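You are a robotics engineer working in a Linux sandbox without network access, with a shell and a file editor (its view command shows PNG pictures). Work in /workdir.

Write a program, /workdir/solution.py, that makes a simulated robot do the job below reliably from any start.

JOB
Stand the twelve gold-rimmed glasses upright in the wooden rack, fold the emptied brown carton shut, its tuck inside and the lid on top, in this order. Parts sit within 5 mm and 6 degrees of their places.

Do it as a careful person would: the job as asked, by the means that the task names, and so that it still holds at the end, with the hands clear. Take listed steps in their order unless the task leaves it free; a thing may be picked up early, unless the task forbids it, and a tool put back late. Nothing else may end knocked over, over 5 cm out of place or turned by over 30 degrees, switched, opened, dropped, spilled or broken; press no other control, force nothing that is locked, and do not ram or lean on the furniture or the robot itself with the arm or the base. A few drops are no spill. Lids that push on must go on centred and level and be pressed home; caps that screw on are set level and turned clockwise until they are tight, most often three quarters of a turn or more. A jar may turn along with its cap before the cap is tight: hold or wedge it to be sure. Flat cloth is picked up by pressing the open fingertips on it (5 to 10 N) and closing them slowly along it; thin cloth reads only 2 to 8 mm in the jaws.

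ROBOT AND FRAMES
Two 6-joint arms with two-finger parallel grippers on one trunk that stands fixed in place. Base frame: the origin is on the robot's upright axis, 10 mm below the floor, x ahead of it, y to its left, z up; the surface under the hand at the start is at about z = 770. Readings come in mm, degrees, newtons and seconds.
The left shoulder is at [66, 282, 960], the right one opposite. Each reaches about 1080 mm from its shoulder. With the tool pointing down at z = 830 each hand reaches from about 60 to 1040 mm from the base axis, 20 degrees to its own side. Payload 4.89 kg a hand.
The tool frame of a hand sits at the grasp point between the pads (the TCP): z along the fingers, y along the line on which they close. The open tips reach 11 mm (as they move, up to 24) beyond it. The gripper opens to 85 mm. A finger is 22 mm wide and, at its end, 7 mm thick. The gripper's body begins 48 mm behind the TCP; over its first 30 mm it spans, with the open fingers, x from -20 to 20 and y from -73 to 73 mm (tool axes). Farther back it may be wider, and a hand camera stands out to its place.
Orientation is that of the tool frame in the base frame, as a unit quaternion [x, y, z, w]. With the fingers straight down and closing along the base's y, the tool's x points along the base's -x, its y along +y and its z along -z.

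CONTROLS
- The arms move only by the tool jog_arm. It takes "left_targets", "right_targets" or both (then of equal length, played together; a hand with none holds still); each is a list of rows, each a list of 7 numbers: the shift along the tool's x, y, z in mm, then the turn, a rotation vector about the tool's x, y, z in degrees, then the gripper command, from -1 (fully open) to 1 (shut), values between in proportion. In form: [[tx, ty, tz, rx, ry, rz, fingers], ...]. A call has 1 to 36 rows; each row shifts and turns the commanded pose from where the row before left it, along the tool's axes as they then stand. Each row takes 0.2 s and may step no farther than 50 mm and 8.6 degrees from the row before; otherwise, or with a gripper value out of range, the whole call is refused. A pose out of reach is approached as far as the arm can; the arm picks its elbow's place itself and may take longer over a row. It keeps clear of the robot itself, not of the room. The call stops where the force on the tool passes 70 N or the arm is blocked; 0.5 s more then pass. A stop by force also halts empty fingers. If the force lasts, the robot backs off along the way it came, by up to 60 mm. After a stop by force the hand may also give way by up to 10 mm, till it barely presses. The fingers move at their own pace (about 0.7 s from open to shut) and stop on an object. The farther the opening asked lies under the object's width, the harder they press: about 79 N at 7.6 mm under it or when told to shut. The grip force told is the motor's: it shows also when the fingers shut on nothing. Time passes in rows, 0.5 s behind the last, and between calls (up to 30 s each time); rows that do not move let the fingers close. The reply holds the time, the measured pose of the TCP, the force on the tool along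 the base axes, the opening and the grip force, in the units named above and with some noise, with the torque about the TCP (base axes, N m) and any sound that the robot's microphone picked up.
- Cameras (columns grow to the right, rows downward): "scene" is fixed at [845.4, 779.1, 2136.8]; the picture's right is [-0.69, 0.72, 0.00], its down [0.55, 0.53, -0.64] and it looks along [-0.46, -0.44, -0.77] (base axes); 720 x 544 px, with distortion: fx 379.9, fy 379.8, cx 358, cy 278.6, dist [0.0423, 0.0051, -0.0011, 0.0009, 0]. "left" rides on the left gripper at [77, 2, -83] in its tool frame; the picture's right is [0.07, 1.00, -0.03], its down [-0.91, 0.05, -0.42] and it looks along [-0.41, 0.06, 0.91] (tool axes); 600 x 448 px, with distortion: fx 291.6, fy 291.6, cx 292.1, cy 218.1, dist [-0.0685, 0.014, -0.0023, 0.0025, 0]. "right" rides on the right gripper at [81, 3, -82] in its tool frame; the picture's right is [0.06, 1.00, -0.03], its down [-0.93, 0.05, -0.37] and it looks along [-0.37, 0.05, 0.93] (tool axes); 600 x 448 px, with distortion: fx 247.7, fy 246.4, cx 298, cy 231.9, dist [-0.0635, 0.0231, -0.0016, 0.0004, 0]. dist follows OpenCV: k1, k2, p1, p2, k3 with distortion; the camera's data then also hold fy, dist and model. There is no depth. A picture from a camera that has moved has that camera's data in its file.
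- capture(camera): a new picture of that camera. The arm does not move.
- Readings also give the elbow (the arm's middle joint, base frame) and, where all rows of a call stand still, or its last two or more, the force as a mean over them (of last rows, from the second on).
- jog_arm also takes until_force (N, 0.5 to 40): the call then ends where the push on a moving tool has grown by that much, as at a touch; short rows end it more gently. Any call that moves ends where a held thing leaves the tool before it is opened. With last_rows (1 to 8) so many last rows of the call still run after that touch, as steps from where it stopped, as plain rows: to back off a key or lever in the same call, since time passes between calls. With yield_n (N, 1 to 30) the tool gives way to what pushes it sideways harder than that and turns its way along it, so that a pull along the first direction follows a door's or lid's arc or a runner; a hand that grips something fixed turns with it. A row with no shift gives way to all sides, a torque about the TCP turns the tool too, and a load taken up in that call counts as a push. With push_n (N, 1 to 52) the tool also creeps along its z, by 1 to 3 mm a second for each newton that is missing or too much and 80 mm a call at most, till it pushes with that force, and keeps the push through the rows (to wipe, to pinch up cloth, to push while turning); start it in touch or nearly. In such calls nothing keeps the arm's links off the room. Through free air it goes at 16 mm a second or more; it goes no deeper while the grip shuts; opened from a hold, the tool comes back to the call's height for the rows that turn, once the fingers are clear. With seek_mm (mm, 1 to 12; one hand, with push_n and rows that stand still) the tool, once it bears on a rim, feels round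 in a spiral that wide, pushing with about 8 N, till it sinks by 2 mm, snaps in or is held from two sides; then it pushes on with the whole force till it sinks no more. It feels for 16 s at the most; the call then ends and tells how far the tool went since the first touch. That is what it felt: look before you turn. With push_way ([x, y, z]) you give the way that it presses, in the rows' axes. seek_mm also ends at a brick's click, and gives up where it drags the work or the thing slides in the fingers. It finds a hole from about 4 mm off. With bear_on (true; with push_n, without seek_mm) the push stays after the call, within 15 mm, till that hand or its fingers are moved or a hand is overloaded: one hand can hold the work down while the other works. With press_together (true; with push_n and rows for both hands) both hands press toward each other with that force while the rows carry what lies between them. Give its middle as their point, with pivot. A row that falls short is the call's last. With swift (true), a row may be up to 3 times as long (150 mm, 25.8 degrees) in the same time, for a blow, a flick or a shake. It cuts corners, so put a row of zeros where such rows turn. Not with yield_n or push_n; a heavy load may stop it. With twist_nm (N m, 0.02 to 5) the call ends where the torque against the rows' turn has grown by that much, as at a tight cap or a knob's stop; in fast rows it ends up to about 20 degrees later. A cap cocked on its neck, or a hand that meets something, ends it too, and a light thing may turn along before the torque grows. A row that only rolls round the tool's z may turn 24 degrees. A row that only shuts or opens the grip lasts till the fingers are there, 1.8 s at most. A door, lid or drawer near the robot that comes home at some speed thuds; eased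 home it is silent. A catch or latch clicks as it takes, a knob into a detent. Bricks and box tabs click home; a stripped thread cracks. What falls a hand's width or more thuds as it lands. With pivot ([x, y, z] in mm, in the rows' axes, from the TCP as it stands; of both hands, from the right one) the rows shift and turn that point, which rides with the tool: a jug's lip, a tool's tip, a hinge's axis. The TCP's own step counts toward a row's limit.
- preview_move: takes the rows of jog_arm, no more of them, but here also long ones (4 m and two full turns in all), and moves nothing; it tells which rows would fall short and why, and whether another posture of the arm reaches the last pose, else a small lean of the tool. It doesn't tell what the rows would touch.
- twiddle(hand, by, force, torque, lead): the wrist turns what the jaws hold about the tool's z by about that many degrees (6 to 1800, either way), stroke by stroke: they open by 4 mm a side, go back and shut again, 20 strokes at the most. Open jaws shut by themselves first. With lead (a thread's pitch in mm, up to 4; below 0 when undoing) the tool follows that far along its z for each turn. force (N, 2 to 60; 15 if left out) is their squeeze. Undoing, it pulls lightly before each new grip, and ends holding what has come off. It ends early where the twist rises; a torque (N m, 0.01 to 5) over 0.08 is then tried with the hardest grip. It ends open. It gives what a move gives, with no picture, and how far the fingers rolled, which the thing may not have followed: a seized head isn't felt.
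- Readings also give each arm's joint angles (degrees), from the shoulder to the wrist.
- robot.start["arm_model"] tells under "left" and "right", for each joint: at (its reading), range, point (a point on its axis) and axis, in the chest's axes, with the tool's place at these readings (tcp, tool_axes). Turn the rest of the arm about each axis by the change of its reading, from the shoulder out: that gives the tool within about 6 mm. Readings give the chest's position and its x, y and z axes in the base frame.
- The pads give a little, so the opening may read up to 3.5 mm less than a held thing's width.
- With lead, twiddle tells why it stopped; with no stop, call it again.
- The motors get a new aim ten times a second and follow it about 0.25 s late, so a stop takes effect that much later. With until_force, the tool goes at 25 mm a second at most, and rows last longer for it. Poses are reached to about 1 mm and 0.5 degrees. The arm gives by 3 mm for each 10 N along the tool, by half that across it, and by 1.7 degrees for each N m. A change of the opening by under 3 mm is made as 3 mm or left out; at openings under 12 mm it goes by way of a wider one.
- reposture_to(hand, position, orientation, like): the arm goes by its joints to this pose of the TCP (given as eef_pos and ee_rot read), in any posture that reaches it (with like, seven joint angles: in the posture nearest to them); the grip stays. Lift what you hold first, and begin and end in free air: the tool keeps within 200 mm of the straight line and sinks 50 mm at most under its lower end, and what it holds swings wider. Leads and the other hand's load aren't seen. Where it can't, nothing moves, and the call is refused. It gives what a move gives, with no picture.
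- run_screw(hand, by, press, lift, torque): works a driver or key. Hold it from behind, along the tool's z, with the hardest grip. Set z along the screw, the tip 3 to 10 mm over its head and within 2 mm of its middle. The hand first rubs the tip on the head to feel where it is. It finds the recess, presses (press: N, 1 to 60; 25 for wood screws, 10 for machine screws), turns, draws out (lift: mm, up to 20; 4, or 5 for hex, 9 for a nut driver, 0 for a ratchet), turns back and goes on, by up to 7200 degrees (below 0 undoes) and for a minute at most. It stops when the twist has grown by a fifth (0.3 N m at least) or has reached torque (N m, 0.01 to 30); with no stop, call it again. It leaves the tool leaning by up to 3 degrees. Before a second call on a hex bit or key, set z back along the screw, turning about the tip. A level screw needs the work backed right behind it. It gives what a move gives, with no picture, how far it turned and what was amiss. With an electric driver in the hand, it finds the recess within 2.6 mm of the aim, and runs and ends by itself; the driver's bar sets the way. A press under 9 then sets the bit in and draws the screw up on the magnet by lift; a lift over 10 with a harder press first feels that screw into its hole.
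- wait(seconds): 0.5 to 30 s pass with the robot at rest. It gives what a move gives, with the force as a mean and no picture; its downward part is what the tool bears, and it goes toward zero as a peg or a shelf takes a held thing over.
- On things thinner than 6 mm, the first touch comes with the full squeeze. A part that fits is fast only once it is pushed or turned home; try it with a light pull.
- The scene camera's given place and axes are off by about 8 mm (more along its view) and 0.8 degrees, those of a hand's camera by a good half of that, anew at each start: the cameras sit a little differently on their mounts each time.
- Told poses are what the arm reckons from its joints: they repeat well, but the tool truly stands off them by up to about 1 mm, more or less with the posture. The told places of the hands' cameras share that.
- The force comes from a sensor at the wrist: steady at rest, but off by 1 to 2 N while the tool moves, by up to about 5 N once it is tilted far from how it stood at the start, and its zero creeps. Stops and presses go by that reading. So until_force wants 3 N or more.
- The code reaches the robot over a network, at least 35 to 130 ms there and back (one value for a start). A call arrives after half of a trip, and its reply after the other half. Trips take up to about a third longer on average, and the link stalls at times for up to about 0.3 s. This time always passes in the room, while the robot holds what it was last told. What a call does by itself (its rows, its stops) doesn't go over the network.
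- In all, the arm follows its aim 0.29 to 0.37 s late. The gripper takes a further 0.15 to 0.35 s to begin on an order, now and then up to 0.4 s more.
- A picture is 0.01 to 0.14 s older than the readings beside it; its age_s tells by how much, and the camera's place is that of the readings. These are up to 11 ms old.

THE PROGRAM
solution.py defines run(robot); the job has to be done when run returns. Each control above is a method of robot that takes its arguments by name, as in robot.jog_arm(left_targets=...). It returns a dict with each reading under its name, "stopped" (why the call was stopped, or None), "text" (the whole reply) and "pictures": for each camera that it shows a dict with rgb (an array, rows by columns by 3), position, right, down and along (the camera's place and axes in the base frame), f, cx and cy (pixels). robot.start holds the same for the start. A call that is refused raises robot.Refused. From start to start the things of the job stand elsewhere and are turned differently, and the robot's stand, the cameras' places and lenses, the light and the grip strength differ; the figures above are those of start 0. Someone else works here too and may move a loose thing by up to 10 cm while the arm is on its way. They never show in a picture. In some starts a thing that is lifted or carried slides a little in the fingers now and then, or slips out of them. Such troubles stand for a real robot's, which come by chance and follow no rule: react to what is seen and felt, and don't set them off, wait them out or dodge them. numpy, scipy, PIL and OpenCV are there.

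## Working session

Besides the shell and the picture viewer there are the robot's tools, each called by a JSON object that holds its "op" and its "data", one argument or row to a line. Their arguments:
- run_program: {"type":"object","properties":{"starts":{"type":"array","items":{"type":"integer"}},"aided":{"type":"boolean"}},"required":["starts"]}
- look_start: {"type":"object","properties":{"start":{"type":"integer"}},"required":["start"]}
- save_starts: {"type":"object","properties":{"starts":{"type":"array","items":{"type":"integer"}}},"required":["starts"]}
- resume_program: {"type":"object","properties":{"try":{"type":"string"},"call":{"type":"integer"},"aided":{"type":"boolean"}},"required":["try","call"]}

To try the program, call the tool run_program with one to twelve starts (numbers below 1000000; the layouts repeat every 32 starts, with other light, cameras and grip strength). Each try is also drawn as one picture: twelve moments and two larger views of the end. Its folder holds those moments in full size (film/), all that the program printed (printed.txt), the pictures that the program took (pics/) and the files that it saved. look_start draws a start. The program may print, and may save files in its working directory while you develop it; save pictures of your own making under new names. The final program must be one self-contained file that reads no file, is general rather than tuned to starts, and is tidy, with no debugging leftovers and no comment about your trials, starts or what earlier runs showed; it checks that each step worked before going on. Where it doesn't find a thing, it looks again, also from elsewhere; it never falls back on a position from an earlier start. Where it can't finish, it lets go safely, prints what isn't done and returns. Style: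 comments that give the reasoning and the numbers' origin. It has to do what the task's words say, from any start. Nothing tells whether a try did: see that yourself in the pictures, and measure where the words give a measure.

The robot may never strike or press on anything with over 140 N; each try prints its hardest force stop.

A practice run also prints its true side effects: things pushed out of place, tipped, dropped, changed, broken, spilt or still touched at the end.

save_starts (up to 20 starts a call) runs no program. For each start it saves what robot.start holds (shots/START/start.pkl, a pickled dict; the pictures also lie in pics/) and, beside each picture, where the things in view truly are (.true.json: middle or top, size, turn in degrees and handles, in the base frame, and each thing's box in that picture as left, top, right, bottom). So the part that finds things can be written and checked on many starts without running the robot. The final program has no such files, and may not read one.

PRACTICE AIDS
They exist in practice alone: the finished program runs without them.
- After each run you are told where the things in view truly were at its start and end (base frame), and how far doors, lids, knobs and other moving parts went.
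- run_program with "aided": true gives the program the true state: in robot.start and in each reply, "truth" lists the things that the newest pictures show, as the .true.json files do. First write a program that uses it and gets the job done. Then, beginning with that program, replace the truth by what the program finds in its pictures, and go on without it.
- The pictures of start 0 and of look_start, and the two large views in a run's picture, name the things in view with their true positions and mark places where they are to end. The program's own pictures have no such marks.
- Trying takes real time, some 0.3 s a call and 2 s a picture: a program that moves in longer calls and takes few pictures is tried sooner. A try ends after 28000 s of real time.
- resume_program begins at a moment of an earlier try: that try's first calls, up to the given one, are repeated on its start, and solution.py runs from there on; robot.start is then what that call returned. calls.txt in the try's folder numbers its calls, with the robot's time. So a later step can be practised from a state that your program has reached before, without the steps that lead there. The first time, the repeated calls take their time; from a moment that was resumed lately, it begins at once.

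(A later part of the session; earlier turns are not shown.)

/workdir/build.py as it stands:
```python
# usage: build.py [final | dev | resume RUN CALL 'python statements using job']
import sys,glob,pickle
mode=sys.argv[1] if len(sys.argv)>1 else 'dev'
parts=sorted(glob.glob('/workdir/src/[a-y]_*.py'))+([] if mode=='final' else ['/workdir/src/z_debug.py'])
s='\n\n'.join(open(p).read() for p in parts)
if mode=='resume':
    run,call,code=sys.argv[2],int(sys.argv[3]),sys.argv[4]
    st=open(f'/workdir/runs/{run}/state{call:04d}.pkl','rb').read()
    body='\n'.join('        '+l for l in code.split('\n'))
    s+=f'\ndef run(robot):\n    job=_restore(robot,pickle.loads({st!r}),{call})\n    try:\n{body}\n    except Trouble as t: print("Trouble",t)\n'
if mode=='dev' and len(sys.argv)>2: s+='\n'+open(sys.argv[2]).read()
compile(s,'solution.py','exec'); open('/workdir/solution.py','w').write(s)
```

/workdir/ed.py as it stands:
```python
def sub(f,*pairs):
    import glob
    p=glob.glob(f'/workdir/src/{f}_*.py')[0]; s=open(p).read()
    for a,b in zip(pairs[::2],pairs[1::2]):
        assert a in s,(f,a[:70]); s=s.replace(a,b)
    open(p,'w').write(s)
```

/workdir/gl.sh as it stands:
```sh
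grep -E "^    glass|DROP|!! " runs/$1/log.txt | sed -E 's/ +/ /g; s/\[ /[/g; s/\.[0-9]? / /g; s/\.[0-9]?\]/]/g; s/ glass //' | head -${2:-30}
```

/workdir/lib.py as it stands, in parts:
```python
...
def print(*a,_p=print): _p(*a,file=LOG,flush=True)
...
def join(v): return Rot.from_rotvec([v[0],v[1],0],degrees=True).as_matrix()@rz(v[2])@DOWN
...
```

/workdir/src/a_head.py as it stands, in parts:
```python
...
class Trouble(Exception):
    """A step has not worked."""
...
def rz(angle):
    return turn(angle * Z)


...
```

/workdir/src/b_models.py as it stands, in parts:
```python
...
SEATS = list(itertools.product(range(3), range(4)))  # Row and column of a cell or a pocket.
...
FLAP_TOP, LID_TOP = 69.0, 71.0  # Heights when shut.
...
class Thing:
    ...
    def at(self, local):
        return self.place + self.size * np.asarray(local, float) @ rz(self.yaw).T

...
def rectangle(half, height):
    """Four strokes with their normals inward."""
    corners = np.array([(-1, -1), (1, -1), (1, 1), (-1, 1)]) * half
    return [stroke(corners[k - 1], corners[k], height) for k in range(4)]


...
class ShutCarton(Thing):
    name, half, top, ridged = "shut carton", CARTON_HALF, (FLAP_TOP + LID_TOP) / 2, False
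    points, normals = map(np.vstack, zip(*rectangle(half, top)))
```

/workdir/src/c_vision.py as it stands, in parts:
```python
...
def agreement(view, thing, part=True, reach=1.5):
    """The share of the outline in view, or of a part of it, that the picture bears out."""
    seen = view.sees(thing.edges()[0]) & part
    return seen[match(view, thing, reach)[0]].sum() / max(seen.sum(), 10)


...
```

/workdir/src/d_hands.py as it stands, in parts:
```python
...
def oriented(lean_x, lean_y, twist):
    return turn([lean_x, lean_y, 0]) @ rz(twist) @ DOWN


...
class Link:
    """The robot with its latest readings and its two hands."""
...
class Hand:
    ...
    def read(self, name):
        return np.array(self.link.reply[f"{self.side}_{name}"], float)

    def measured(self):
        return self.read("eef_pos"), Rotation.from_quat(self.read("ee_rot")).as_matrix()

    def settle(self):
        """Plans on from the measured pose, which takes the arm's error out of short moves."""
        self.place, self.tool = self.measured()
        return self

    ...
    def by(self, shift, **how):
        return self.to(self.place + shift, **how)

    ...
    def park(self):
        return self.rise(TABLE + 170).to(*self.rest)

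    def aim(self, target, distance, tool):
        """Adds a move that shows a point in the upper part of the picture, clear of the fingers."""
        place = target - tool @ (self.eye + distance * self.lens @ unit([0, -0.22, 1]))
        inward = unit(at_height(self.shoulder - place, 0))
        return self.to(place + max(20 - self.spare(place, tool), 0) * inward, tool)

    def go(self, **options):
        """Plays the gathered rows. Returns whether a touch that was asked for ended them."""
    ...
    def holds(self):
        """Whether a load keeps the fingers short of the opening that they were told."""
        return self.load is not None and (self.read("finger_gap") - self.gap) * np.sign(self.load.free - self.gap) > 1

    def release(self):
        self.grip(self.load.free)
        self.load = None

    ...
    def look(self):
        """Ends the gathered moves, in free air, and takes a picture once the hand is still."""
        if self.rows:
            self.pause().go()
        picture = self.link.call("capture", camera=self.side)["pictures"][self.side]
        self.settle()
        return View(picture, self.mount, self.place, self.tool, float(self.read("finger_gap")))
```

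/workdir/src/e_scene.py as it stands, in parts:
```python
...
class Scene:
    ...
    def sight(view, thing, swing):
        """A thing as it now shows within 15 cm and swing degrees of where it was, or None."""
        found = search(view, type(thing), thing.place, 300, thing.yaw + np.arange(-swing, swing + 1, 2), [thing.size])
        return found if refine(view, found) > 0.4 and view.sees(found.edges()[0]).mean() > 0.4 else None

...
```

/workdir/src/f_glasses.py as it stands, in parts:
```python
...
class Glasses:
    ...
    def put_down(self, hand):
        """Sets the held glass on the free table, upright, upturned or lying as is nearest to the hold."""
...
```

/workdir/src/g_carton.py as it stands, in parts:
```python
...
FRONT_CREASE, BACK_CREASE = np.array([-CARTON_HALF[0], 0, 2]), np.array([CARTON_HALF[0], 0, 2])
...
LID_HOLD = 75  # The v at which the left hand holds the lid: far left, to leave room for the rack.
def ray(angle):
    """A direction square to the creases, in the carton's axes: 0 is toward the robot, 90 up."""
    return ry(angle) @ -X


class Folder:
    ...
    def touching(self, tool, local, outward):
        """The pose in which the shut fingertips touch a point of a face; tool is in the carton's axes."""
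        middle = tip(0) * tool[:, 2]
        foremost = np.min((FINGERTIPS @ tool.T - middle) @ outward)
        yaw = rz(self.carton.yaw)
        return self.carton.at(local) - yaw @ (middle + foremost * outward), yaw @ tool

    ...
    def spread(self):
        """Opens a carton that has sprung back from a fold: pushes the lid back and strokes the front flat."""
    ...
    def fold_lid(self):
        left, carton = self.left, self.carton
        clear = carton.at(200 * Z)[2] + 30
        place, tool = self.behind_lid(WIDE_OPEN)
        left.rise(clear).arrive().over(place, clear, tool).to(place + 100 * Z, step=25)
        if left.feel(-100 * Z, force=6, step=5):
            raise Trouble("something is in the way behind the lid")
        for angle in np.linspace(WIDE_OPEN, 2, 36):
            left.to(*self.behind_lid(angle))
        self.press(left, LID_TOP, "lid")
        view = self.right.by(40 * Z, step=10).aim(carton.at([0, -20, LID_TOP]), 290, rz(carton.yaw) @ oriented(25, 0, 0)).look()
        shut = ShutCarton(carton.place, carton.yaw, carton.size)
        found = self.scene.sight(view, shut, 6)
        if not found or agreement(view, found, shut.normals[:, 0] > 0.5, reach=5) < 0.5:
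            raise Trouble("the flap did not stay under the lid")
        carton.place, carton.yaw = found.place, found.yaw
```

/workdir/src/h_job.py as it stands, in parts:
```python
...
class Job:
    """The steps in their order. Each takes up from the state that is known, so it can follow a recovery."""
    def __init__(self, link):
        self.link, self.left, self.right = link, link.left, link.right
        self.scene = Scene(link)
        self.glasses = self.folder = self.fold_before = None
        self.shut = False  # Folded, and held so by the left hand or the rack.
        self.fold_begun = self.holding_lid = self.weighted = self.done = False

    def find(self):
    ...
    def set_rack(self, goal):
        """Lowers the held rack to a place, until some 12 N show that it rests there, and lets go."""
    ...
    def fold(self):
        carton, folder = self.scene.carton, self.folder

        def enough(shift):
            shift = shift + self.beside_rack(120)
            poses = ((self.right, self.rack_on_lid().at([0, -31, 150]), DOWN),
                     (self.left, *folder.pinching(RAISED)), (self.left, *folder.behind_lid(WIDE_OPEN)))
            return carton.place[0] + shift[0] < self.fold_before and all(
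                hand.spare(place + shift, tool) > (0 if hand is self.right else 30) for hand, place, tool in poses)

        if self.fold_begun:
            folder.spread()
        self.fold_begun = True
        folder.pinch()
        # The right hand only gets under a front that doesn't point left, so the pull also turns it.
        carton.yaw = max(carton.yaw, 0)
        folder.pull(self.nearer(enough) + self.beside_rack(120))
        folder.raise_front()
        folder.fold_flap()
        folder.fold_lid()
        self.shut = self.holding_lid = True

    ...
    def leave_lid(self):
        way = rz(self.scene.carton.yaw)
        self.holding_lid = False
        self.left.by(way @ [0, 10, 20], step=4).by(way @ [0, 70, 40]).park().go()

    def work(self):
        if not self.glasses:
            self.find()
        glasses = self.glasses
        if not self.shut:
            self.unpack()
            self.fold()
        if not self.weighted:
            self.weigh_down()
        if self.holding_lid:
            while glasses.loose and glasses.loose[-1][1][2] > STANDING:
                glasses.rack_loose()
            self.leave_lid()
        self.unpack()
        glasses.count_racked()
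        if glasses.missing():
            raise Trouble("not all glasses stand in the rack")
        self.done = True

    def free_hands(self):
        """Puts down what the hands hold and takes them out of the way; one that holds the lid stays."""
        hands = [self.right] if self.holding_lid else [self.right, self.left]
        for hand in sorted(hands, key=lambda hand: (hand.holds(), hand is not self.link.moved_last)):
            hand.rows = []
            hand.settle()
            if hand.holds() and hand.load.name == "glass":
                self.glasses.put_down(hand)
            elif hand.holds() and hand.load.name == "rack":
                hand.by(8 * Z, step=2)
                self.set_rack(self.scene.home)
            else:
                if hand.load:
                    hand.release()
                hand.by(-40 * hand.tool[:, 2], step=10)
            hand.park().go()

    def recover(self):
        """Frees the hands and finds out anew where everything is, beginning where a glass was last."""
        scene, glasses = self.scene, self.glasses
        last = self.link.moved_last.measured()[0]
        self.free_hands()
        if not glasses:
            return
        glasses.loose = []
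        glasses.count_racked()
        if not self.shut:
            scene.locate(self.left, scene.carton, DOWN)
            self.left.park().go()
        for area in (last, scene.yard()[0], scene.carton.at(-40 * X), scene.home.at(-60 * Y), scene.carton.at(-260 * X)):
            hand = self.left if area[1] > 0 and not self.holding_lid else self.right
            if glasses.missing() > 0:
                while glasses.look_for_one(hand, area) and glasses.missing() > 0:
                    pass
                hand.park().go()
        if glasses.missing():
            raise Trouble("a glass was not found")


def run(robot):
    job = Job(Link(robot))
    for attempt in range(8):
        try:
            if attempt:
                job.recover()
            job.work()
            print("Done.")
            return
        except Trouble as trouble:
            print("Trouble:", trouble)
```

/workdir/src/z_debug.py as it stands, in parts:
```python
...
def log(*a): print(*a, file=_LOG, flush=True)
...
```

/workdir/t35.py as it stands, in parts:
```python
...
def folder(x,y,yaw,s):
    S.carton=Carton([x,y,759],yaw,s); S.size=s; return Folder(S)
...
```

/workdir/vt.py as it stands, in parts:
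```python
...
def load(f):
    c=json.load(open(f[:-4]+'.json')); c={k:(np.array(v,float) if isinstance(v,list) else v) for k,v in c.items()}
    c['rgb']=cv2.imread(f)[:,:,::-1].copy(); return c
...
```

View /workdir/v/a.png

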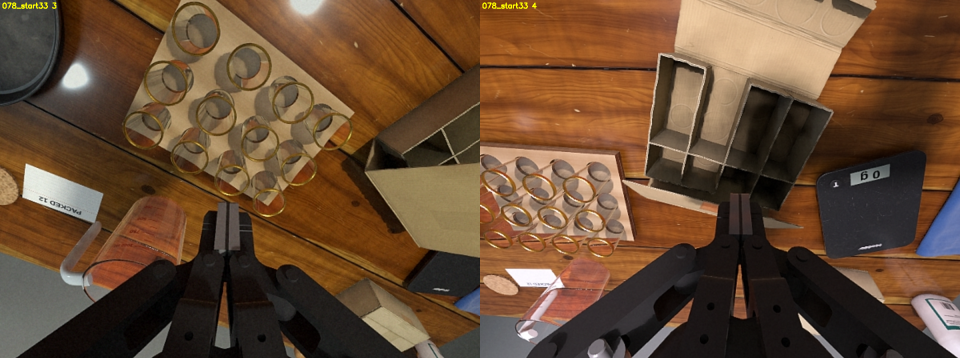

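```bash
cd /workdir && cat > /tmp/e.py <<'EOF'
from ed import sub
import re
s=open('src/g_carton.py').read()
s=re.sub(r'    def spread\(self\):.*?(?=    def pinch\(self\))','',s,flags=re.S)
i=s.index('        view = self.right.by(40 * Z, step=10)')
s=s[:i]+'''        self.right.by(40 * Z, step=10)
        for twist in (0, 25, -25):
            tool = rz(carton.yaw) @ oriented(25, 0, twist)
            view = self.right.aim(carton.at([0, -20, LID_TOP]), 290, tool).look()
            found = self.scene.sight(view, ShutCarton(carton.place, carton.yaw, carton.size), 6)
            if found and agreement(view, found, found.front, reach=5) > 0.5:
                carton.place, carton.yaw = found.place, found.yaw
                return
        raise Trouble("the flap did not stay under the lid")

    def stays_shut(self):
        """Whether the front's top edge still shows in its place, on the strip that the rack leaves free."""
        shut = ShutCarton(self.carton.place, self.carton.yaw, self.size)
        strip = shut.front & (shut.points[:, 1] > LID_HOLD - 20)
        views = [self.left.aim(shut.at([-60, LID_HOLD, LID_TOP]), 260, rz(shut.yaw) @ oriented(-15, 0, twist)).look()
                 for twist in (0, -25)]
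        self.left.park().go()
        return any(agreement(view, shut, strip, reach=5) > 0.5 for view in views)
'''
open('src/g_carton.py','w').write(s)
sub('b','''    points, normals = map(np.vstack, zip(*rectangle(half, top)))
''','''    points, normals = map(np.vstack, zip(*rectangle(half, top)))
    front = normals[:, 0] > 0.5
''')
sub('h','''        self.fold_begun = self.holding_lid = self.weighted = self.done = False
''','''        self.holding_lid = self.weighted = False
''','''        if self.fold_begun:
            folder.spread()
        self.fold_begun = True
''','','''        self.done = True
''','''        self.shut = self.folder.stays_shut()
''')
s=open('src/h_job.py').read()
a=s.index('    def free_hands'); b=s.index('    def recover')
s=s[:a]+'''    def free(self, hand):
        """Puts down what a hand holds and takes it out of the way."""
        hand.rows = []
        hand.settle()
        if hand.holds() and hand.load.name == "glass":
            self.glasses.put_down(hand)
        elif hand.holds() and hand.load.name == "rack":
            hand.by(8 * Z, step=2)
            self.set_rack(self.scene.home)
        else:
            if hand.load:
                hand.release()
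            hand.by(-40 * hand.tool[:, 2], step=10)
        hand.park().go()

    def free_hands(self):
        """Frees both hands, an empty one first; one that holds the lid stays."""
        hands = [self.right] if self.holding_lid else [self.right, self.left]
        hemmed_in = []
        for hand in sorted(hands, key=lambda hand: (hand.holds(), hand is not self.link.moved_last)):
            try:
                self.free(hand)
            except Trouble:
                hemmed_in.append(hand)
        for hand in hemmed_in:  # The other arm has made way by now.
            self.free(hand)

'''+s[b:]
s=s[:s.index('\n\ndef run(robot)')]+'''
    def undone(self):
        """What is left of the job, in words."""
        left = len(SEATS) - (len(self.glasses.racked) if self.glasses else 0)
        parts = [f"{left} of the glasses are not in the rack"] if left else []
        return parts if self.shut and self.weighted else parts + ["the carton is not shut"]

    def give_up(self):
        if self.holding_lid:
            with contextlib.suppress(Trouble):
                self.free(self.right)
            with contextlib.suppress(Trouble):
                self.leave_lid()
        with contextlib.suppress(Trouble):
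            self.free_hands()


def run(robot):
    """Does the job; after a trouble it takes stock and goes on, unless it is the fourth at the same stage."""
    job = Job(Link(robot))
    stages = []
    while True:
        try:
            if stages:
                job.recover()
            job.work()
            break
        except Trouble as trouble:
            print("Trouble:", trouble)
            stages.append(job.undone())
            if stages.count(stages[-1]) == 4:
                job.give_up()
                break
    print("Not done: " + "; ".join(job.undone()) if job.undone() else "Done.")
'''
open('src/h_job.py','w').write(s)
EOF
PYTHONPATH=. python3 /tmp/e.py && python3 build.py dev
```

```text
(no output)
```

{"op": "run_program", "data": {
  "starts": [33,59,9,31,40,50],
  "aided": true
}}

```text
start 33: the program ran to its end; ended at 930 s after 403 calls; force stops 0; side effects: none; picture: runs/081_start33/film.png
truly, at the start (base frame, mm): wooden glass rack middle [757.0, -51.0, 770.0], turned -94.0 degrees; gold-rimmed shot glass middle [911.0, 291.0, 795.0], turned -107.0 degrees; gold-rimmed shot glass middle [896.0, 241.0, 795.0], turned -107.0 degrees; gold-rimmed shot glass middle [880.0, 191.0, 795.0], turned -107.0 degrees; gold-rimmed shot glass middle [864.0, 142.0, 795.0], turned -107.0 degrees; gold-rimmed shot glass middle [860.0, 307.0, 795.0], turned -107.0 degrees; gold-rimmed shot glass middle [845.0, 257.0, 795.0], turned -107.0 degrees; gold-rimmed shot glass middle [829.0, 207.0, 795.0], turned -107.0 degrees; gold-rimmed shot glass middle [813.0, 158.0, 795.0], turned -107.0 degrees; gold-rimmed shot glass middle [809.0, 323.0, 795.0], turned -107.0 degrees; gold-rimmed shot glass middle [793.0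, 273.0, 795.0], turned -107.0 degrees; gold-rimmed shot glass middle [778.0, 223.0, 795.0], turned -107.0 degrees; gold-rimmed shot glass middle [762.0, 174.0, 795.0], turned -107.0 degrees; brown carton middle [837.0, 232.0, 794.0], turned -107.0 degrees; kitchen scale tare button middle [705.0, 451.0, 780.0], slid to -0.0 (shut 0.0, open 2.0); kitchen scale middle [769.0, 530.0, 770.0], turned -71.0 degrees
truly, at the end (base frame, mm): wooden glass rack middle [616.0, 170.0, 842.0], turned 1.0 degrees; gold-rimmed shot glass middle [710.0, 109.0, 873.0], turned -13.0 degrees; gold-rimmed shot glass middle [710.0, 171.0, 873.0], turned 140.0 degrees; gold-rimmed shot glass middle [647.0, 171.0, 873.0], turned -17.0 degrees; gold-rimmed shot glass middle [585.0, 171.0, 873.0], turned 135.0 degrees; gold-rimmed shot glass middle [709.0, 235.0, 873.0], turned 142.0 degrees; gold-rimmed shot glass middle [646.0, 108.0, 873.0], turned -12.0 degrees; gold-rimmed shot glass middle [648.0, 233.0, 873.0], turned 141.0 degrees; gold-rimmed shot glass middle [521.0, 170.0, 872.0], turned -12.0 degrees; gold-rimmed shot glass middle [585.0, 107.0, 873.0], turned -12.0 degrees; gold-rimmed shot glass middle [583.0, 232.0, 873.0], turned 143.0 degrees; gold-rimmed shot glass middle [522.0, 107.0, 872.0], turned -13.0 degrees; gold-rimmed shot glass middle [520.0, 232.0, 872.0], turned 141.0 degrees; brown carton middle [638.0, 211.0, 794.0], turned -90.0 degrees; brown carton top flap middle [582.0, 211.0, 829.0], turned to -0.0 degrees (shut 0.0, open 100.0); brown carton front wall middle [556.0, 211.0, 796.0], turned to 0.4 degrees (shut 0.0, open 90.0)
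truly, parts that move: kitchen scale tare button slides from 0 (shut) to 2 (open) mm: -0 at the start, -0 to -0 on the way, -0 at the end; brown carton slotted tuck turns from 0 (shut) to 80 (open) degrees: 40 at the start, -0.9 to 40.1 on the way, -0.8 at the end; brown carton front wall turns from 0 (shut) to 90 (open) degrees: 90 at the start, 0.4 to 90 on the way, 0.4 at the end; brown carton top flap turns from 0 (shut) to 100 (open) degrees: 87.1 at the start, -0 to 90.3 on the way, -0 at the end; brown carton lid turns from 0 (shut) to 100 (open) degrees: 60 at the start, -0 to 60.5 on the way, -0 at the end; brown carton back wall turns from 0 (shut) to 90 (open) degrees: 40.1 at the start, 40.1 to 42.1 on the way, 42.1 at the end
Done.

start 59: the program ran to its end; ended at 949 s after 418 calls; force stops 0; side effects: none; picture: runs/081_start59/film.png
truly, at the start (base frame, mm): wooden glass rack middle [696.0, -190.0, 762.0], turned -86.0 degrees; gold-rimmed shot glass middle [863.0, 127.0, 786.0], turned -115.0 degrees; gold-rimmed shot glass middle [842.0, 82.0, 786.0], turned -115.0 degrees; gold-rimmed shot glass middle [820.0, 36.0, 786.0], turned -115.0 degrees; gold-rimmed shot glass middle [799.0, -9.0, 786.0], turned -115.0 degrees; gold-rimmed shot glass middle [817.0, 150.0, 786.0], turned -115.0 degrees; gold-rimmed shot glass middle [795.0, 104.0, 786.0], turned -115.0 degrees; gold-rimmed shot glass middle [774.0, 58.0, 786.0], turned -115.0 degrees; gold-rimmed shot glass middle [752.0, 13.0, 786.0], turned -115.0 degrees; gold-rimmed shot glass middle [770.0, 172.0, 786.0], turned -115.0 degrees; gold-rimmed shot glass middle [748.0, 126.0, 786.0], turned -115.0 degrees; gold-rimmed shot glass middle [727.0, 81.0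, 786.0], turned -115.0 degrees; gold-rimmed shot glass middle [705.0, 35.0, 786.0], turned -115.0 degrees; brown carton middle [784.0, 81.0, 785.0], turned -115.0 degrees; kitchen scale tare button middle [601.0, 347.0, 772.0], slid to -0.0 (shut 0.0, open 2.0); brown carton slotted tuck middle [613.0, 162.0, 765.0], turned to 40.0 degrees (shut 0.0, open 80.0)
truly, at the end (base frame, mm): wooden glass rack middle [594.0, 19.0, 831.0], turned 0.0 degrees; gold-rimmed shot glass middle [623.0, -42.0, 861.0], turned -29.0 degrees; gold-rimmed shot glass middle [684.0, -42.0, 861.0], turned 144.0 degrees; gold-rimmed shot glass middle [503.0, 82.0, 861.0], turned -29.0 degrees; gold-rimmed shot glass middle [684.0, 20.0, 861.0], turned 148.0 degrees; gold-rimmed shot glass middle [564.0, 20.0, 861.0], turned 141.0 degrees; gold-rimmed shot glass middle [623.0, 19.0, 861.0], turned -27.0 degrees; gold-rimmed shot glass middle [686.0, 80.0, 861.0], turned 145.0 degrees; gold-rimmed shot glass middle [563.0, -43.0, 861.0], turned -30.0 degrees; gold-rimmed shot glass middle [502.0, 18.0, 861.0], turned -29.0 degrees; gold-rimmed shot glass middle [625.0, 79.0, 861.0], turned 139.0 degrees; gold-rimmed shot glass middle [501.0, -40.0, 861.0], turned -29.0 degrees; gold-rimmed shot glass middle [562.0, 80.0, 861.0], turned 147.0 degrees; brown carton middle [615.0, 61.0, 785.0], turned -90.0 degrees; kitchen scale tare button middle [601.0, 347.0, 772.0], slid to -0.0 (shut 0.0, open 2.0); brown carton top flap middle [561.0, 61.0, 819.0], turned to -0.0 degrees (shut 0.0, open 100.0)
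truly, parts that move: kitchen scale tare button slides from 0 (shut) to 2 (open) mm: -0 at the start, -0 to -0 on the way, -0 at the end; brown carton slotted tuck turns from 0 (shut) to 80 (open) degrees: 40 at the start, -1.3 to 40.1 on the way, -0 at the end; brown carton lid turns from 0 (shut) to 100 (open) degrees: 60 at the start, -0 to 60.5 on the way, -0 at the end; brown carton front wall turns from 0 (shut) to 90 (open) degrees: 90 at the start, 90 to 90 on the way, 90 at the end; brown carton back wall turns from 0 (shut) to 90 (open) degrees: 40.1 at the start, 40.1 to 46.4 on the way, 46.4 at the end; brown carton top flap turns from 0 (shut) to 100 (open) degrees: 87 at the start, -0 to 91.2 on the way, -0 at the end
Trouble: stopped in row 6 (left hand): the held thing left the tool; the commanded pose is now the measured one
Done.

start 9: the program ran to its end; ended at 813 s after 371 calls; force stops 0; side effects: none; picture: runs/081_start9/film.png
truly, at the start (base frame, mm): wooden glass rack middle [593.0, -119.0, 769.0], turned -89.0 degrees; gold-rimmed shot glass middle [724.0, 232.0, 793.0], turned -89.0 degrees; gold-rimmed shot glass middle [725.0, 182.0, 793.0], turned -89.0 degrees; gold-rimmed shot glass middle [726.0, 131.0, 793.0], turned -89.0 degrees; gold-rimmed shot glass middle [728.0, 81.0, 793.0], turned -89.0 degrees; gold-rimmed shot glass middle [672.0, 231.0, 793.0], turned -89.0 degrees; gold-rimmed shot glass middle [673.0, 180.0, 793.0], turned -89.0 degrees; gold-rimmed shot glass middle [675.0, 130.0, 793.0], turned -89.0 degrees; gold-rimmed shot glass middle [676.0, 80.0, 793.0], turned -89.0 degrees; gold-rimmed shot glass middle [620.0, 229.0, 793.0], turned -89.0 degrees; gold-rimmed shot glass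 middle [622.0, 179.0, 793.0], turned -89.0 degrees; gold-rimmed shot glass middle [623.0, 129.0, 793.0], turned -89.0 degrees; gold-rimmed shot glass middle [624.0, 79.0, 793.0], turned -89.0 degrees; brown carton middle [674.0, 155.0, 792.0], turned -89.0 degrees; kitchen scale tare button middle [505.0, 349.0, 780.0], slid to -0.0 (shut 0.0, open 2.0); kitchen scale middle [562.0, 434.0, 769.0], turned -67.0 degrees
truly, at the end (base frame, mm): wooden glass rack middle [593.0, -119.0, 769.0], turned -89.0 degrees; gold-rimmed shot glass middle [653.0, -27.0, 799.0], turned -88.0 degrees; gold-rimmed shot glass middle [535.0, -209.0, 799.0], turned 59.0 degrees; gold-rimmed shot glass middle [533.0, -148.0, 799.0], turned -89.0 degrees; gold-rimmed shot glass middle [594.0, -209.0, 799.0], turned 60.0 degrees; gold-rimmed shot glass middle [594.0, -148.0, 799.0], turned 50.0 degrees; gold-rimmed shot glass middle [595.0, -88.0, 799.0], turned -89.0 degrees; gold-rimmed shot glass middle [655.0, -208.0, 799.0], turned 51.0 degrees; gold-rimmed shot glass middle [593.0, -28.0, 799.0], turned -88.0 degrees; gold-rimmed shot glass middle [532.0, -89.0, 799.0], turned -89.0 degrees; gold-rimmed shot glass middle [655.0, -147.0, 799.0], turned 61.0 degrees; gold-rimmed shot glass middle [532.0, -28.0, 799.0], turned -89.0 degrees; gold-rimmed shot glass middle [653.0, -87.0, 799.0], turned 52.0 degrees; brown carton middle [532.0, 135.0, 792.0], turned -84.0 degrees; kitchen scale middle [562.0, 434.0, 769.0], turned -67.0 degrees; brown carton lid middle [686.0, 152.0, 861.0], turned to 61.3 degrees (shut 0.0, open 100.0)
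truly, parts that move: kitchen scale tare button slides from 0 (shut) to 2 (open) mm: -0 at the start, -0 to -0 on the way, -0 at the end; brown carton lid turns from 0 (shut) to 100 (open) degrees: 60 at the start, 60 to 61.3 on the way, 61.3 at the end; brown carton front wall turns from 0 (shut) to 90 (open) degrees: 90 at the start, 90 to 90 on the way, 90 at the end; brown carton slotted tuck turns from 0 (shut) to 80 (open) degrees: 40 at the start, -10.7 to 40.1 on the way, -6.4 at the end; brown carton back wall turns from 0 (shut) to 90 (open) degrees: 40.1 at the start, 40.1 to 49.1 on the way, 49.1 at the end; brown carton top flap turns from 0 (shut) to 100 (open) degrees: 87.3 at the start, 72.6 to 91.2 on the way, 84.1 at the end
Trouble: a pose was out of reach
Trouble: a pose was out of reach
Trouble: a pose was out of reach
Trouble: a pose was out of reach
Not done: the carton is not shut

start 31: the program ran to its end; ended at 805 s after 371 calls; force stops 0; side effects: none; picture: runs/081_start31/film.png
truly, at the start (base frame, mm): wooden glass rack middle [679.0, -31.0, 765.0], turned -88.0 degrees; gold-rimmed shot glass middle [770.0, 324.0, 791.0], turned -101.0 degrees; gold-rimmed shot glass middle [760.0, 271.0, 791.0], turned -101.0 degrees; gold-rimmed shot glass middle [750.0, 218.0, 791.0], turned -101.0 degrees; gold-rimmed shot glass middle [740.0, 165.0, 791.0], turned -101.0 degrees; gold-rimmed shot glass middle [716.0, 334.0, 791.0], turned -101.0 degrees; gold-rimmed shot glass middle [706.0, 281.0, 791.0], turned -101.0 degrees; gold-rimmed shot glass middle [696.0, 228.0, 791.0], turned -101.0 degrees; gold-rimmed shot glass middle [686.0, 175.0, 791.0], turned -101.0 degrees; gold-rimmed shot glass middle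 [661.0, 344.0, 791.0], turned -101.0 degrees; gold-rimmed shot glass middle [651.0, 291.0, 791.0], turned -101.0 degrees; gold-rimmed shot glass middle [641.0, 238.0, 791.0], turned -101.0 degrees; gold-rimmed shot glass middle [631.0, 185.0, 791.0], turned -101.0 degrees; brown carton middle [701.0, 255.0, 790.0], turned -101.0 degrees; brown carton slotted tuck middle [501.0, 292.0, 768.0], turned to 40.0 degrees (shut 0.0, open 80.0); brown carton top flap middle [522.0, 288.0, 759.0], turned to 87.1 degrees (shut 0.0, open 100.0)
truly, at the end (base frame, mm): wooden glass rack middle [679.0, -31.0, 765.0], turned -88.0 degrees; gold-rimmed shot glass middle [742.0, 69.0, 797.0], turned -100.0 degrees; gold-rimmed shot glass middle [618.0, -130.0, 797.0], turned 51.0 degrees; gold-rimmed shot glass middle [680.0, 2.0, 797.0], turned -100.0 degrees; gold-rimmed shot glass middle [683.0, -130.0, 797.0], turned 51.0 degrees; gold-rimmed shot glass middle [681.0, -64.0, 797.0], turned 53.0 degrees; gold-rimmed shot glass middle [616.0, -66.0, 797.0], turned -100.0 degrees; gold-rimmed shot glass middle [749.0, -126.0, 797.0], turned 52.0 degrees; gold-rimmed shot glass middle [677.0, 66.0, 797.0], turned -100.0 degrees; gold-rimmed shot glass middle [614.0, 0.0, 797.0], turned -101.0 degrees; gold-rimmed shot glass middle [746.0, -61.0, 797.0], turned 52.0 degrees; gold-rimmed shot glass middle [612.0, 65.0, 797.0], turned -100.0 degrees; gold-rimmed shot glass middle [744.0, 4.0, 797.0], turned 53.0 degrees; brown carton middle [561.0, 228.0, 790.0], turned -88.0 degrees; brown carton front wall middle [441.0, 225.0, 757.0], turned to 90.0 degrees (shut 0.0, open 90.0); brown carton slotted tuck middle [353.0, 223.0, 780.0], turned to -9.0 degrees (shut 0.0, open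 80.0)
truly, parts that move: brown carton slotted tuck turns from 0 (shut) to 80 (open) degrees: 40 at the start, -11.3 to 40.2 on the way, -9 at the end; brown carton top flap turns from 0 (shut) to 100 (open) degrees: 87.1 at the start, 74.9 to 91.3 on the way, 77.5 at the end; brown carton lid turns from 0 (shut) to 100 (open) degrees: 60 at the start, 60 to 60.6 on the way, 60.6 at the end; brown carton back wall turns from 0 (shut) to 90 (open) degrees: 40.2 at the start, 40.2 to 90 on the way, 90 at the end; brown carton front wall turns from 0 (shut) to 90 (open) degrees: 90 at the start, 90 to 90 on the way, 90 at the end
Trouble: a pose was out of reach
Trouble: a pose was out of reach
Trouble: a pose was out of reach
Trouble: a pose was out of reach
Not done: the carton is not shut

start 40: the program ran to its end; ended at 872 s after 387 calls; force stops 0; side effects: none; picture: runs/081_start40/film.png
truly, at the start (base frame, mm): wooden glass rack middle [747.0, -97.0, 763.0], turned -97.0 degrees; gold-rimmed shot glass middle [847.0, 270.0, 787.0], turned -84.0 degrees; gold-rimmed shot glass middle [852.0, 220.0, 787.0], turned -84.0 degrees; gold-rimmed shot glass middle [857.0, 170.0, 787.0], turned -84.0 degrees; gold-rimmed shot glass middle [863.0, 120.0, 787.0], turned -84.0 degrees; gold-rimmed shot glass middle [795.0, 265.0, 787.0], turned -84.0 degrees; gold-rimmed shot glass middle [800.0, 215.0, 787.0], turned -84.0 degrees; gold-rimmed shot glass middle [806.0, 165.0, 787.0], turned -84.0 degrees; gold-rimmed shot glass middle [811.0, 115.0, 787.0], turned -84.0 degrees; gold-rimmed shot glass middle [744.0, 260.0, 787.0], turned -84.0 degrees; gold-rimmed shot glass middle [749.0, 209.0, 787.0], turned -84.0 degrees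; gold-rimmed shot glass middle [754.0, 159.0, 787.0], turned -84.0 degrees; gold-rimmed shot glass middle [759.0, 109.0, 787.0], turned -84.0 degrees; brown carton middle [803.0, 190.0, 786.0], turned -84.0 degrees; kitchen scale tare button middle [653.0, 446.0, 773.0], slid to -0.0 (shut 0.0, open 2.0); brown carton slotted tuck middle [615.0, 170.0, 766.0], turned to 40.0 degrees (shut 0.0, open 80.0)
truly, at the end (base frame, mm): wooden glass rack middle [643.0, 117.0, 832.0], turned 7.0 degrees; gold-rimmed shot glass middle [742.0, 68.0, 863.0], turned 20.0 degrees; gold-rimmed shot glass middle [733.0, 129.0, 863.0], turned 146.0 degrees; gold-rimmed shot glass middle [674.0, 120.0, 863.0], turned 4.0 degrees; gold-rimmed shot glass middle [613.0, 113.0, 863.0], turned 134.0 degrees; gold-rimmed shot glass middle [726.0, 188.0, 863.0], turned 146.0 degrees; gold-rimmed shot glass middle [681.0, 60.0, 863.0], turned 24.0 degrees; gold-rimmed shot glass middle [667.0, 180.0, 863.0], turned 146.0 degrees; gold-rimmed shot glass middle [554.0, 105.0, 862.0], turned 20.0 degrees; gold-rimmed shot glass middle [619.0, 55.0, 863.0], turned 19.0 degrees; gold-rimmed shot glass middle [607.0, 173.0, 863.0], turned 146.0 degrees; gold-rimmed shot glass middle [560.0, 48.0, 862.0], turned 20.0 degrees; gold-rimmed shot glass middle [546.0, 167.0, 862.0], turned 146.0 degrees; brown carton middle [660.0, 161.0, 786.0], turned -84.0 degrees; brown carton top flap middle [606.0, 155.0, 821.0], turned to -0.0 degrees (shut 0.0, open 100.0); brown carton front wall middle [580.0, 152.0, 788.0], turned to 0.4 degrees (shut 0.0, open 90.0)
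truly, parts that move: kitchen scale tare button slides from 0 (shut) to 2 (open) mm: -0 at the start, -0 to -0 on the way, -0 at the end; brown carton slotted tuck turns from 0 (shut) to 80 (open) degrees: 40 at the start, -1.9 to 40.1 on the way, -1.8 at the end; brown carton lid turns from 0 (shut) to 100 (open) degrees: 60 at the start, -0 to 60.4 on the way, -0 at the end; brown carton top flap turns from 0 (shut) to 100 (open) degrees: 87 at the start, -0 to 91.1 on the way, -0 at the end; brown carton back wall turns from 0 (shut) to 90 (open) degrees: 40.1 at the start, 40.1 to 41.7 on the way, 41.7 at the end; brown carton front wall turns from 0 (shut) to 90 (open) degrees: 90 at the start, 0.4 to 90 on the way, 0.4 at the end
Done.

start 50: the program ran to its end; ended at 1166 s after 478 calls; force stops 0; side effects: none; picture: runs/081_start50/film.png
truly, at the start (base frame, mm): wooden glass rack middle [783.0, -129.0, 766.0], turned -65.0 degrees; gold-rimmed shot glass middle [922.0, 238.0, 790.0], turned -99.0 degrees; gold-rimmed shot glass middle [914.0, 187.0, 790.0], turned -99.0 degrees; gold-rimmed shot glass middle [905.0, 136.0, 790.0], turned -99.0 degrees; gold-rimmed shot glass middle [897.0, 85.0, 790.0], turned -99.0 degrees; gold-rimmed shot glass middle [869.0, 247.0, 790.0], turned -99.0 degrees; gold-rimmed shot glass middle [861.0, 196.0, 790.0], turned -99.0 degrees; gold-rimmed shot glass middle [852.0, 144.0, 790.0], turned -99.0 degrees; gold-rimmed shot glass middle [844.0, 93.0, 790.0], turned -99.0 degrees; gold-rimmed shot glass middle [817.0, 255.0, 790.0], turned -99.0 degrees; gold-rimmed shot glass middle [808.0, 204.0, 790.0], turned -99.0 degrees; gold-rimmed shot glass middle [800.0, 153.0, 790.0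], turned -99.0 degrees; gold-rimmed shot glass middle [791.0, 102.0, 790.0], turned -99.0 degrees; brown carton middle [857.0, 170.0, 789.0], turned -99.0 degrees; brown carton slotted tuck middle [665.0, 202.0, 769.0], turned to 40.0 degrees (shut 0.0, open 80.0); kitchen scale tare button middle [725.0, 374.0, 776.0], slid to -0.0 (shut 0.0, open 2.0)
truly, at the end (base frame, mm): wooden glass rack middle [606.0, 119.0, 837.0], turned 0.0 degrees; gold-rimmed shot glass middle [575.0, 183.0, 868.0], turned -33.0 degrees; gold-rimmed shot glass middle [636.0, 57.0, 868.0], turned 141.0 degrees; gold-rimmed shot glass middle [637.0, 119.0, 868.0], turned -6.0 degrees; gold-rimmed shot glass middle [698.0, 55.0, 868.0], turned 139.0 degrees; gold-rimmed shot glass middle [573.0, 119.0, 868.0], turned 172.0 degrees; gold-rimmed shot glass middle [513.0, 181.0, 868.0], turned -32.0 degrees; gold-rimmed shot glass middle [699.0, 117.0, 868.0], turned 144.0 degrees; gold-rimmed shot glass middle [575.0, 57.0, 868.0], turned -32.0 degrees; gold-rimmed shot glass middle [512.0, 119.0, 868.0], turned -33.0 degrees; gold-rimmed shot glass middle [638.0, 180.0, 868.0], turned 143.0 degrees; gold-rimmed shot glass middle [512.0, 57.0, 868.0], turned -33.0 degrees; gold-rimmed shot glass middle [699.0, 180.0, 868.0], turned 146.0 degrees; brown carton middle [630.0, 159.0, 789.0], turned -90.0 degrees; brown carton top flap middle [574.0, 159.0, 825.0], turned to -0.0 degrees (shut 0.0, open 100.0); brown carton front wall middle [548.0, 159.0, 792.0], turned to 0.4 degrees (shut 0.0, open 90.0)
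truly, parts that move: brown carton slotted tuck turns from 0 (shut) to 80 (open) degrees: 40 at the start, -1.9 to 40 on the way, -1.9 at the end; kitchen scale tare button slides from 0 (shut) to 2 (open) mm: -0 at the start, -0 to -0 on the way, -0 at the end; brown carton lid turns from 0 (shut) to 100 (open) degrees: 60 at the start, -0 to 60.6 on the way, -0 at the end; brown carton front wall turns from 0 (shut) to 90 (open) degrees: 90 at the start, 0.4 to 90 on the way, 0.4 at the end; brown carton top flap turns from 0 (shut) to 100 (open) degrees: 87.1 at the start, -0 to 91.2 on the way, -0 at the end; brown carton back wall turns from 0 (shut) to 90 (open) degrees: 40.1 at the start, 40.1 to 42.6 on the way, 42.6 at the end
Trouble: stopped in row 18 (right hand): the held thing left the tool; the commanded pose is now the measured one
Done.
```

```bash
cd /workdir; for s in 9 31; do grep -B3 -m2 "REACH" runs/081_start$s/log.txt | sed -E 's/  */ /g' | cut -c1-150; done; grep -h "CAP.*pin" runs/081_start{9,31}/log.txt | cut -c1-130
```

```text
 lowest 62.3
c297 l t657 raise_front<fold<work [374. 194.9 853.5] e [ 0.1 0.4 -0.8] F [-1.1 1.1 1.4] gap 1.6 
c298 r t660 arrive<raise_front<fold<work [314.8 35. 900. ] e [ 0.1 0. -11.8] F [-1.2 -0.6 -0.1] gap 0.0 
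c299 r t661 raise_front<fold<work [315.3 36.3 832.7] e [-33.7 -40.8 24.4] F [-1.3 -0.6 -0.2] gap 0.0 REACH
--
 lowest 62.1
c320 l t704 raise_front<fold<work [372.9 193.7 854.3] e [0.4 0.3 0. ] F [-0.4 -0.4 0.6] gap 1.6 
c321 r t707 arrive<raise_front<fold<work [315.7 32.4 900.2] e [ 0.9 -0.9 -11.6] F [-1. -0.7 0.1] gap 0.0 
c322 r t708 raise_front<fold<work [315.1 34.1 834.3] e [-33.6 -41.7 26. ] F [-1.6 -1.2 -0.2] gap 0.0 REACH
 lowest 61.9
c297 l t652 raise_front<fold<work [391. 316. 854.9] e [ 0.2 -0.2 0.6] F [-0.8 3.7 -1.1] gap 1.5 
c298 r t654 arrive<raise_front<fold<work [323.1 153.4 903.3] e [ -0.3 0.7 -14.9] F [1.5 0.1 0.2] gap 0.0 
c299 r t655 raise_front<fold<work [323.3 152.5 834.1] e [-36.7 -40.4 27.3] F [0.8 0.4 1.2] gap 0.0 REACH
--
 lowest 62.0
c320 l t698 raise_front<fold<work [390.4 311.3 854.1] e [ 0.2 -0.2 -0.2] F [-0.1 1.4 -2.4] gap 1.5 
c321 r t701 arrive<raise_front<fold<work [325.6 147.1 902.5] e [ 0.6 0. -15.7] F [1.4 0.1 1.1] gap 0.0 
c322 r t702 raise_front<fold<work [325.3 147. 833.5] e [-35.8 -40.7 26.7] F [1.2 0. 1.1] gap 0.0 REACH
c289 CAP 58 left look<approach<pinch<fold<work C[675,158,792]-87/0 fwall=90.0 stuck=40.1
c294 CAP 59 right look<pin<raise_front<fold<work C[535,129,793]-87/0 stuck=1.1 tflap=90.8
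c312 CAP 63 left look<approach<pinch<fold<work C[535,128,792]-86/0 stuck=-8.9 tflap=72.7
c317 CAP 64 right look<pin<raise_front<fold<work C[534,129,793]-86/0 stuck=-6.0 tflap=84.5
c335 CAP 68 left look<approach<pinch<fold<work C[534,129,792]-86/0 stuck=-10.7 tflap=76.8
c340 CAP 69 right look<pin<raise_front<fold<work C[533,131,793]-85/0 stuck=-7.0 tflap=83.2
c358 CAP 73 left look<approach<pinch<fold<work C[533,132,792]-85/0 stuck=-6.4 fwall=90.0
c363 CAP 74 right look<pin<raise_front<fold<work C[532,132,792]-84/0 stuck=-5.7 tflap=84.8
c289 CAP 58 left look<approach<pinch<fold<work C[701,258,790]-101/0 fwall=90.0 stuck=40.2
c294 CAP 59 right look<pin<raise_front<fold<work C[561,237,790]-90/0 stuck=1.4 tflap=90.2
c312 CAP 63 left look<approach<pinch<fold<work C[561,236,790]-89/0 stuck=-6.3 tflap=78.0
c317 CAP 64 right look<pin<raise_front<fold<work C[561,234,790]-89/0 stuck=-6.3 tflap=83.8
c335 CAP 68 left look<approach<pinch<fold<work C[561,233,790]-89/0 stuck=-10.8 tflap=75.7
c340 CAP 69 right look<pin<raise_front<fold<work C[561,232,790]-89/0 stuck=-6.7 tflap=83.2
c358 CAP 73 left look<approach<pinch<fold<work C[561,231,790]-89/0 stuck=-7.5 fwall=90.0
c363 CAP 74 right look<pin<raise_front<fold<work C[560,230,790]-89/0 stuck=-6.3 tflap=84.0
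```

View /workdir/runs/081_start50/film.png

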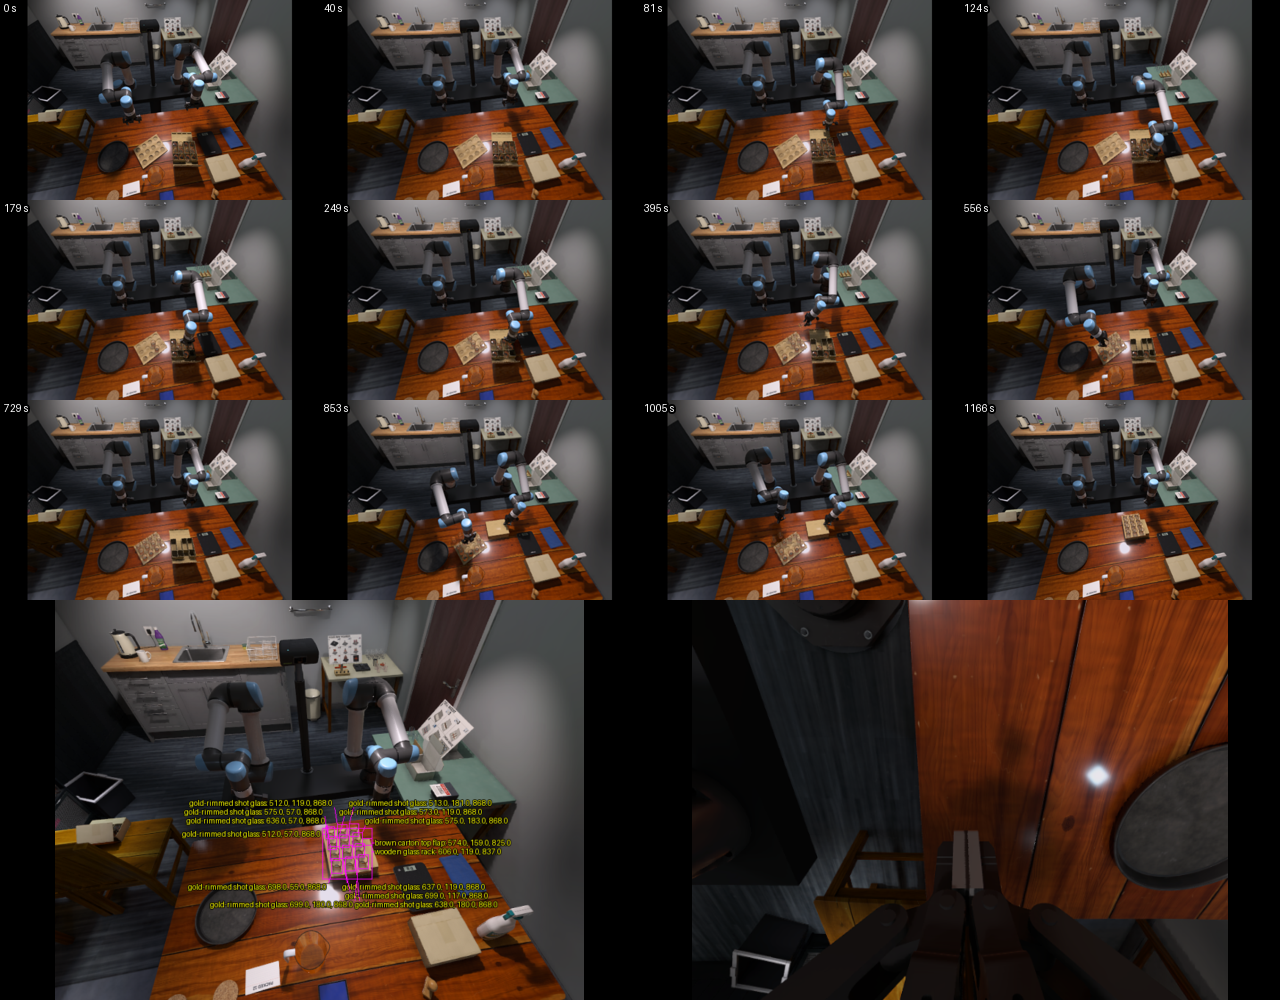

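```bash
cd /workdir && grep -noE "push_n=[0-9a-zA-Z]+|bear_down\([0-9]+\)|until_force=[2-9][0-9]" e*.py | sort -u | tr '\n' ' '; echo; grep -lE "click" runs/*/printed.txt runs/*/log.txt 2>/dev/null | tr '\n' ' '; echo; for f in e2[0-9].py e3[0-9].py e40.py; do echo "$f: $(grep -m1 '#' $f | cut -c1-110)"; done
```

```text
e13.py:25:push_n=8 e13.py:32:push_n=10 e14.py:11:push_n=8 e14.py:22:push_n=8 e15.py:3:push_n=35 e15.py:8:push_n=f e16.py:10:push_n=14 e16.py:6:push_n=30 e19.py:13:push_n=40 e19.py:14:push_n=20 e19.py:15:push_n=6 e19.py:17:push_n=8 e20.py:3:push_n=8 e21.py:13:push_n=8 e21.py:14:push_n=7 e21.py:4:push_n=48 e21.py:7:push_n=8 e21.py:9:push_n=8 e23.py:8:push_n=40 e32.py:19:push_n=8 e32.py:25:push_n=8 e32.py:27:push_n=25 e32.py:33:push_n=25 e33.py:10:push_n=8 e33.py:12:push_n=25 e33.py:18:push_n=50 e34.py:7:push_n=10 e35.py:13:push_n=25 e35.py:7:push_n=10 e36.py:22:push_n=30 e36.py:24:push_n=30 e36.py:25:push_n=30 e36.py:26:push_n=30 e37.py:11:push_n=30 

e20.py: 
e21.py: 
e22.py:         to(40,l); robot.wait(seconds=3); h=H(); to(40,70); robot.wait(seconds=2); print('##',l,h,H())
e23.py: 
e24.py: 
e25.py: 
e26.py: 
e27.py: 
e28.py: 
e29.py: 
e30.py: 
e31.py: 
e32.py: 
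e33.py: 
e34.py: 
e35.py: 
e36.py: 
e37.py: 
e38.py: 
e39.py: 
e40.py: 
```

```bash
cd /workdir && grep -nE "wait\(" e*.py | grep -E "seconds=(10|15|20|30|[a-z])" | cut -c1-220
```

```text
e16.py:15:    robot.wait(seconds=20); hinge(b,(L,Rt),True)
e17.py:18:    robot.wait(seconds=30); hinge(b,(L,))
e19.py:11:    for k in range(4): robot.wait(seconds=30)
e25.py:25:    for k in range(30): robot.wait(seconds=30)
e30.py:21:    hinge(b,(L,Rt)); robot.wait(seconds=10)
```

```bash
cd /workdir && cat > p1.txt <<'EOF'
f=job.folder; r=job.right; c=job.scene.carton
def pv(place,tool):
    p0,t0=r.measured()
    row=np.r_[(place-p0)@t0,Rotation.from_matrix(t0.T@tool).as_rotvec(degrees=True),1].tolist()
    t=robot.preview_move(right_targets=[row])['text']
    return '.' if 'every row' in t else 'B' if 'body' in t else 'A' if 'other arm' in t else '?'
r.by(120*Z).by(-150*X-100*Y).go()
c.yaw=0
for lx,ly in ((45,-41),(30,-48),(30,-41),(15,-48),(15,-41),(0,-48),(30,-35),(60,-35)):
    out=''
    for y in (60,130,200,270):
        for x in (500,530,560,590,620):
            c.place[:2]=x,y
            p,t=f.touching(oriented(lx,ly,-15),FRONT_CREASE+100*ray(35)+12*ray(-55)-25*Y,ray(-55))
            out+=''.join(pv(p+du*ray(35)-dv*Y,t) for du,dv in ((40,0),(0,100),(0,0)))+' '
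        out+='| '
    log('%2d'%lx,ly,out)
EOF
grep "== raise" runs/081_start31/log.txt | head -1; python3 build.py resume 081_start31 292 "$(cat p1.txt)"
```

```text
== raise_front () after call 292
```

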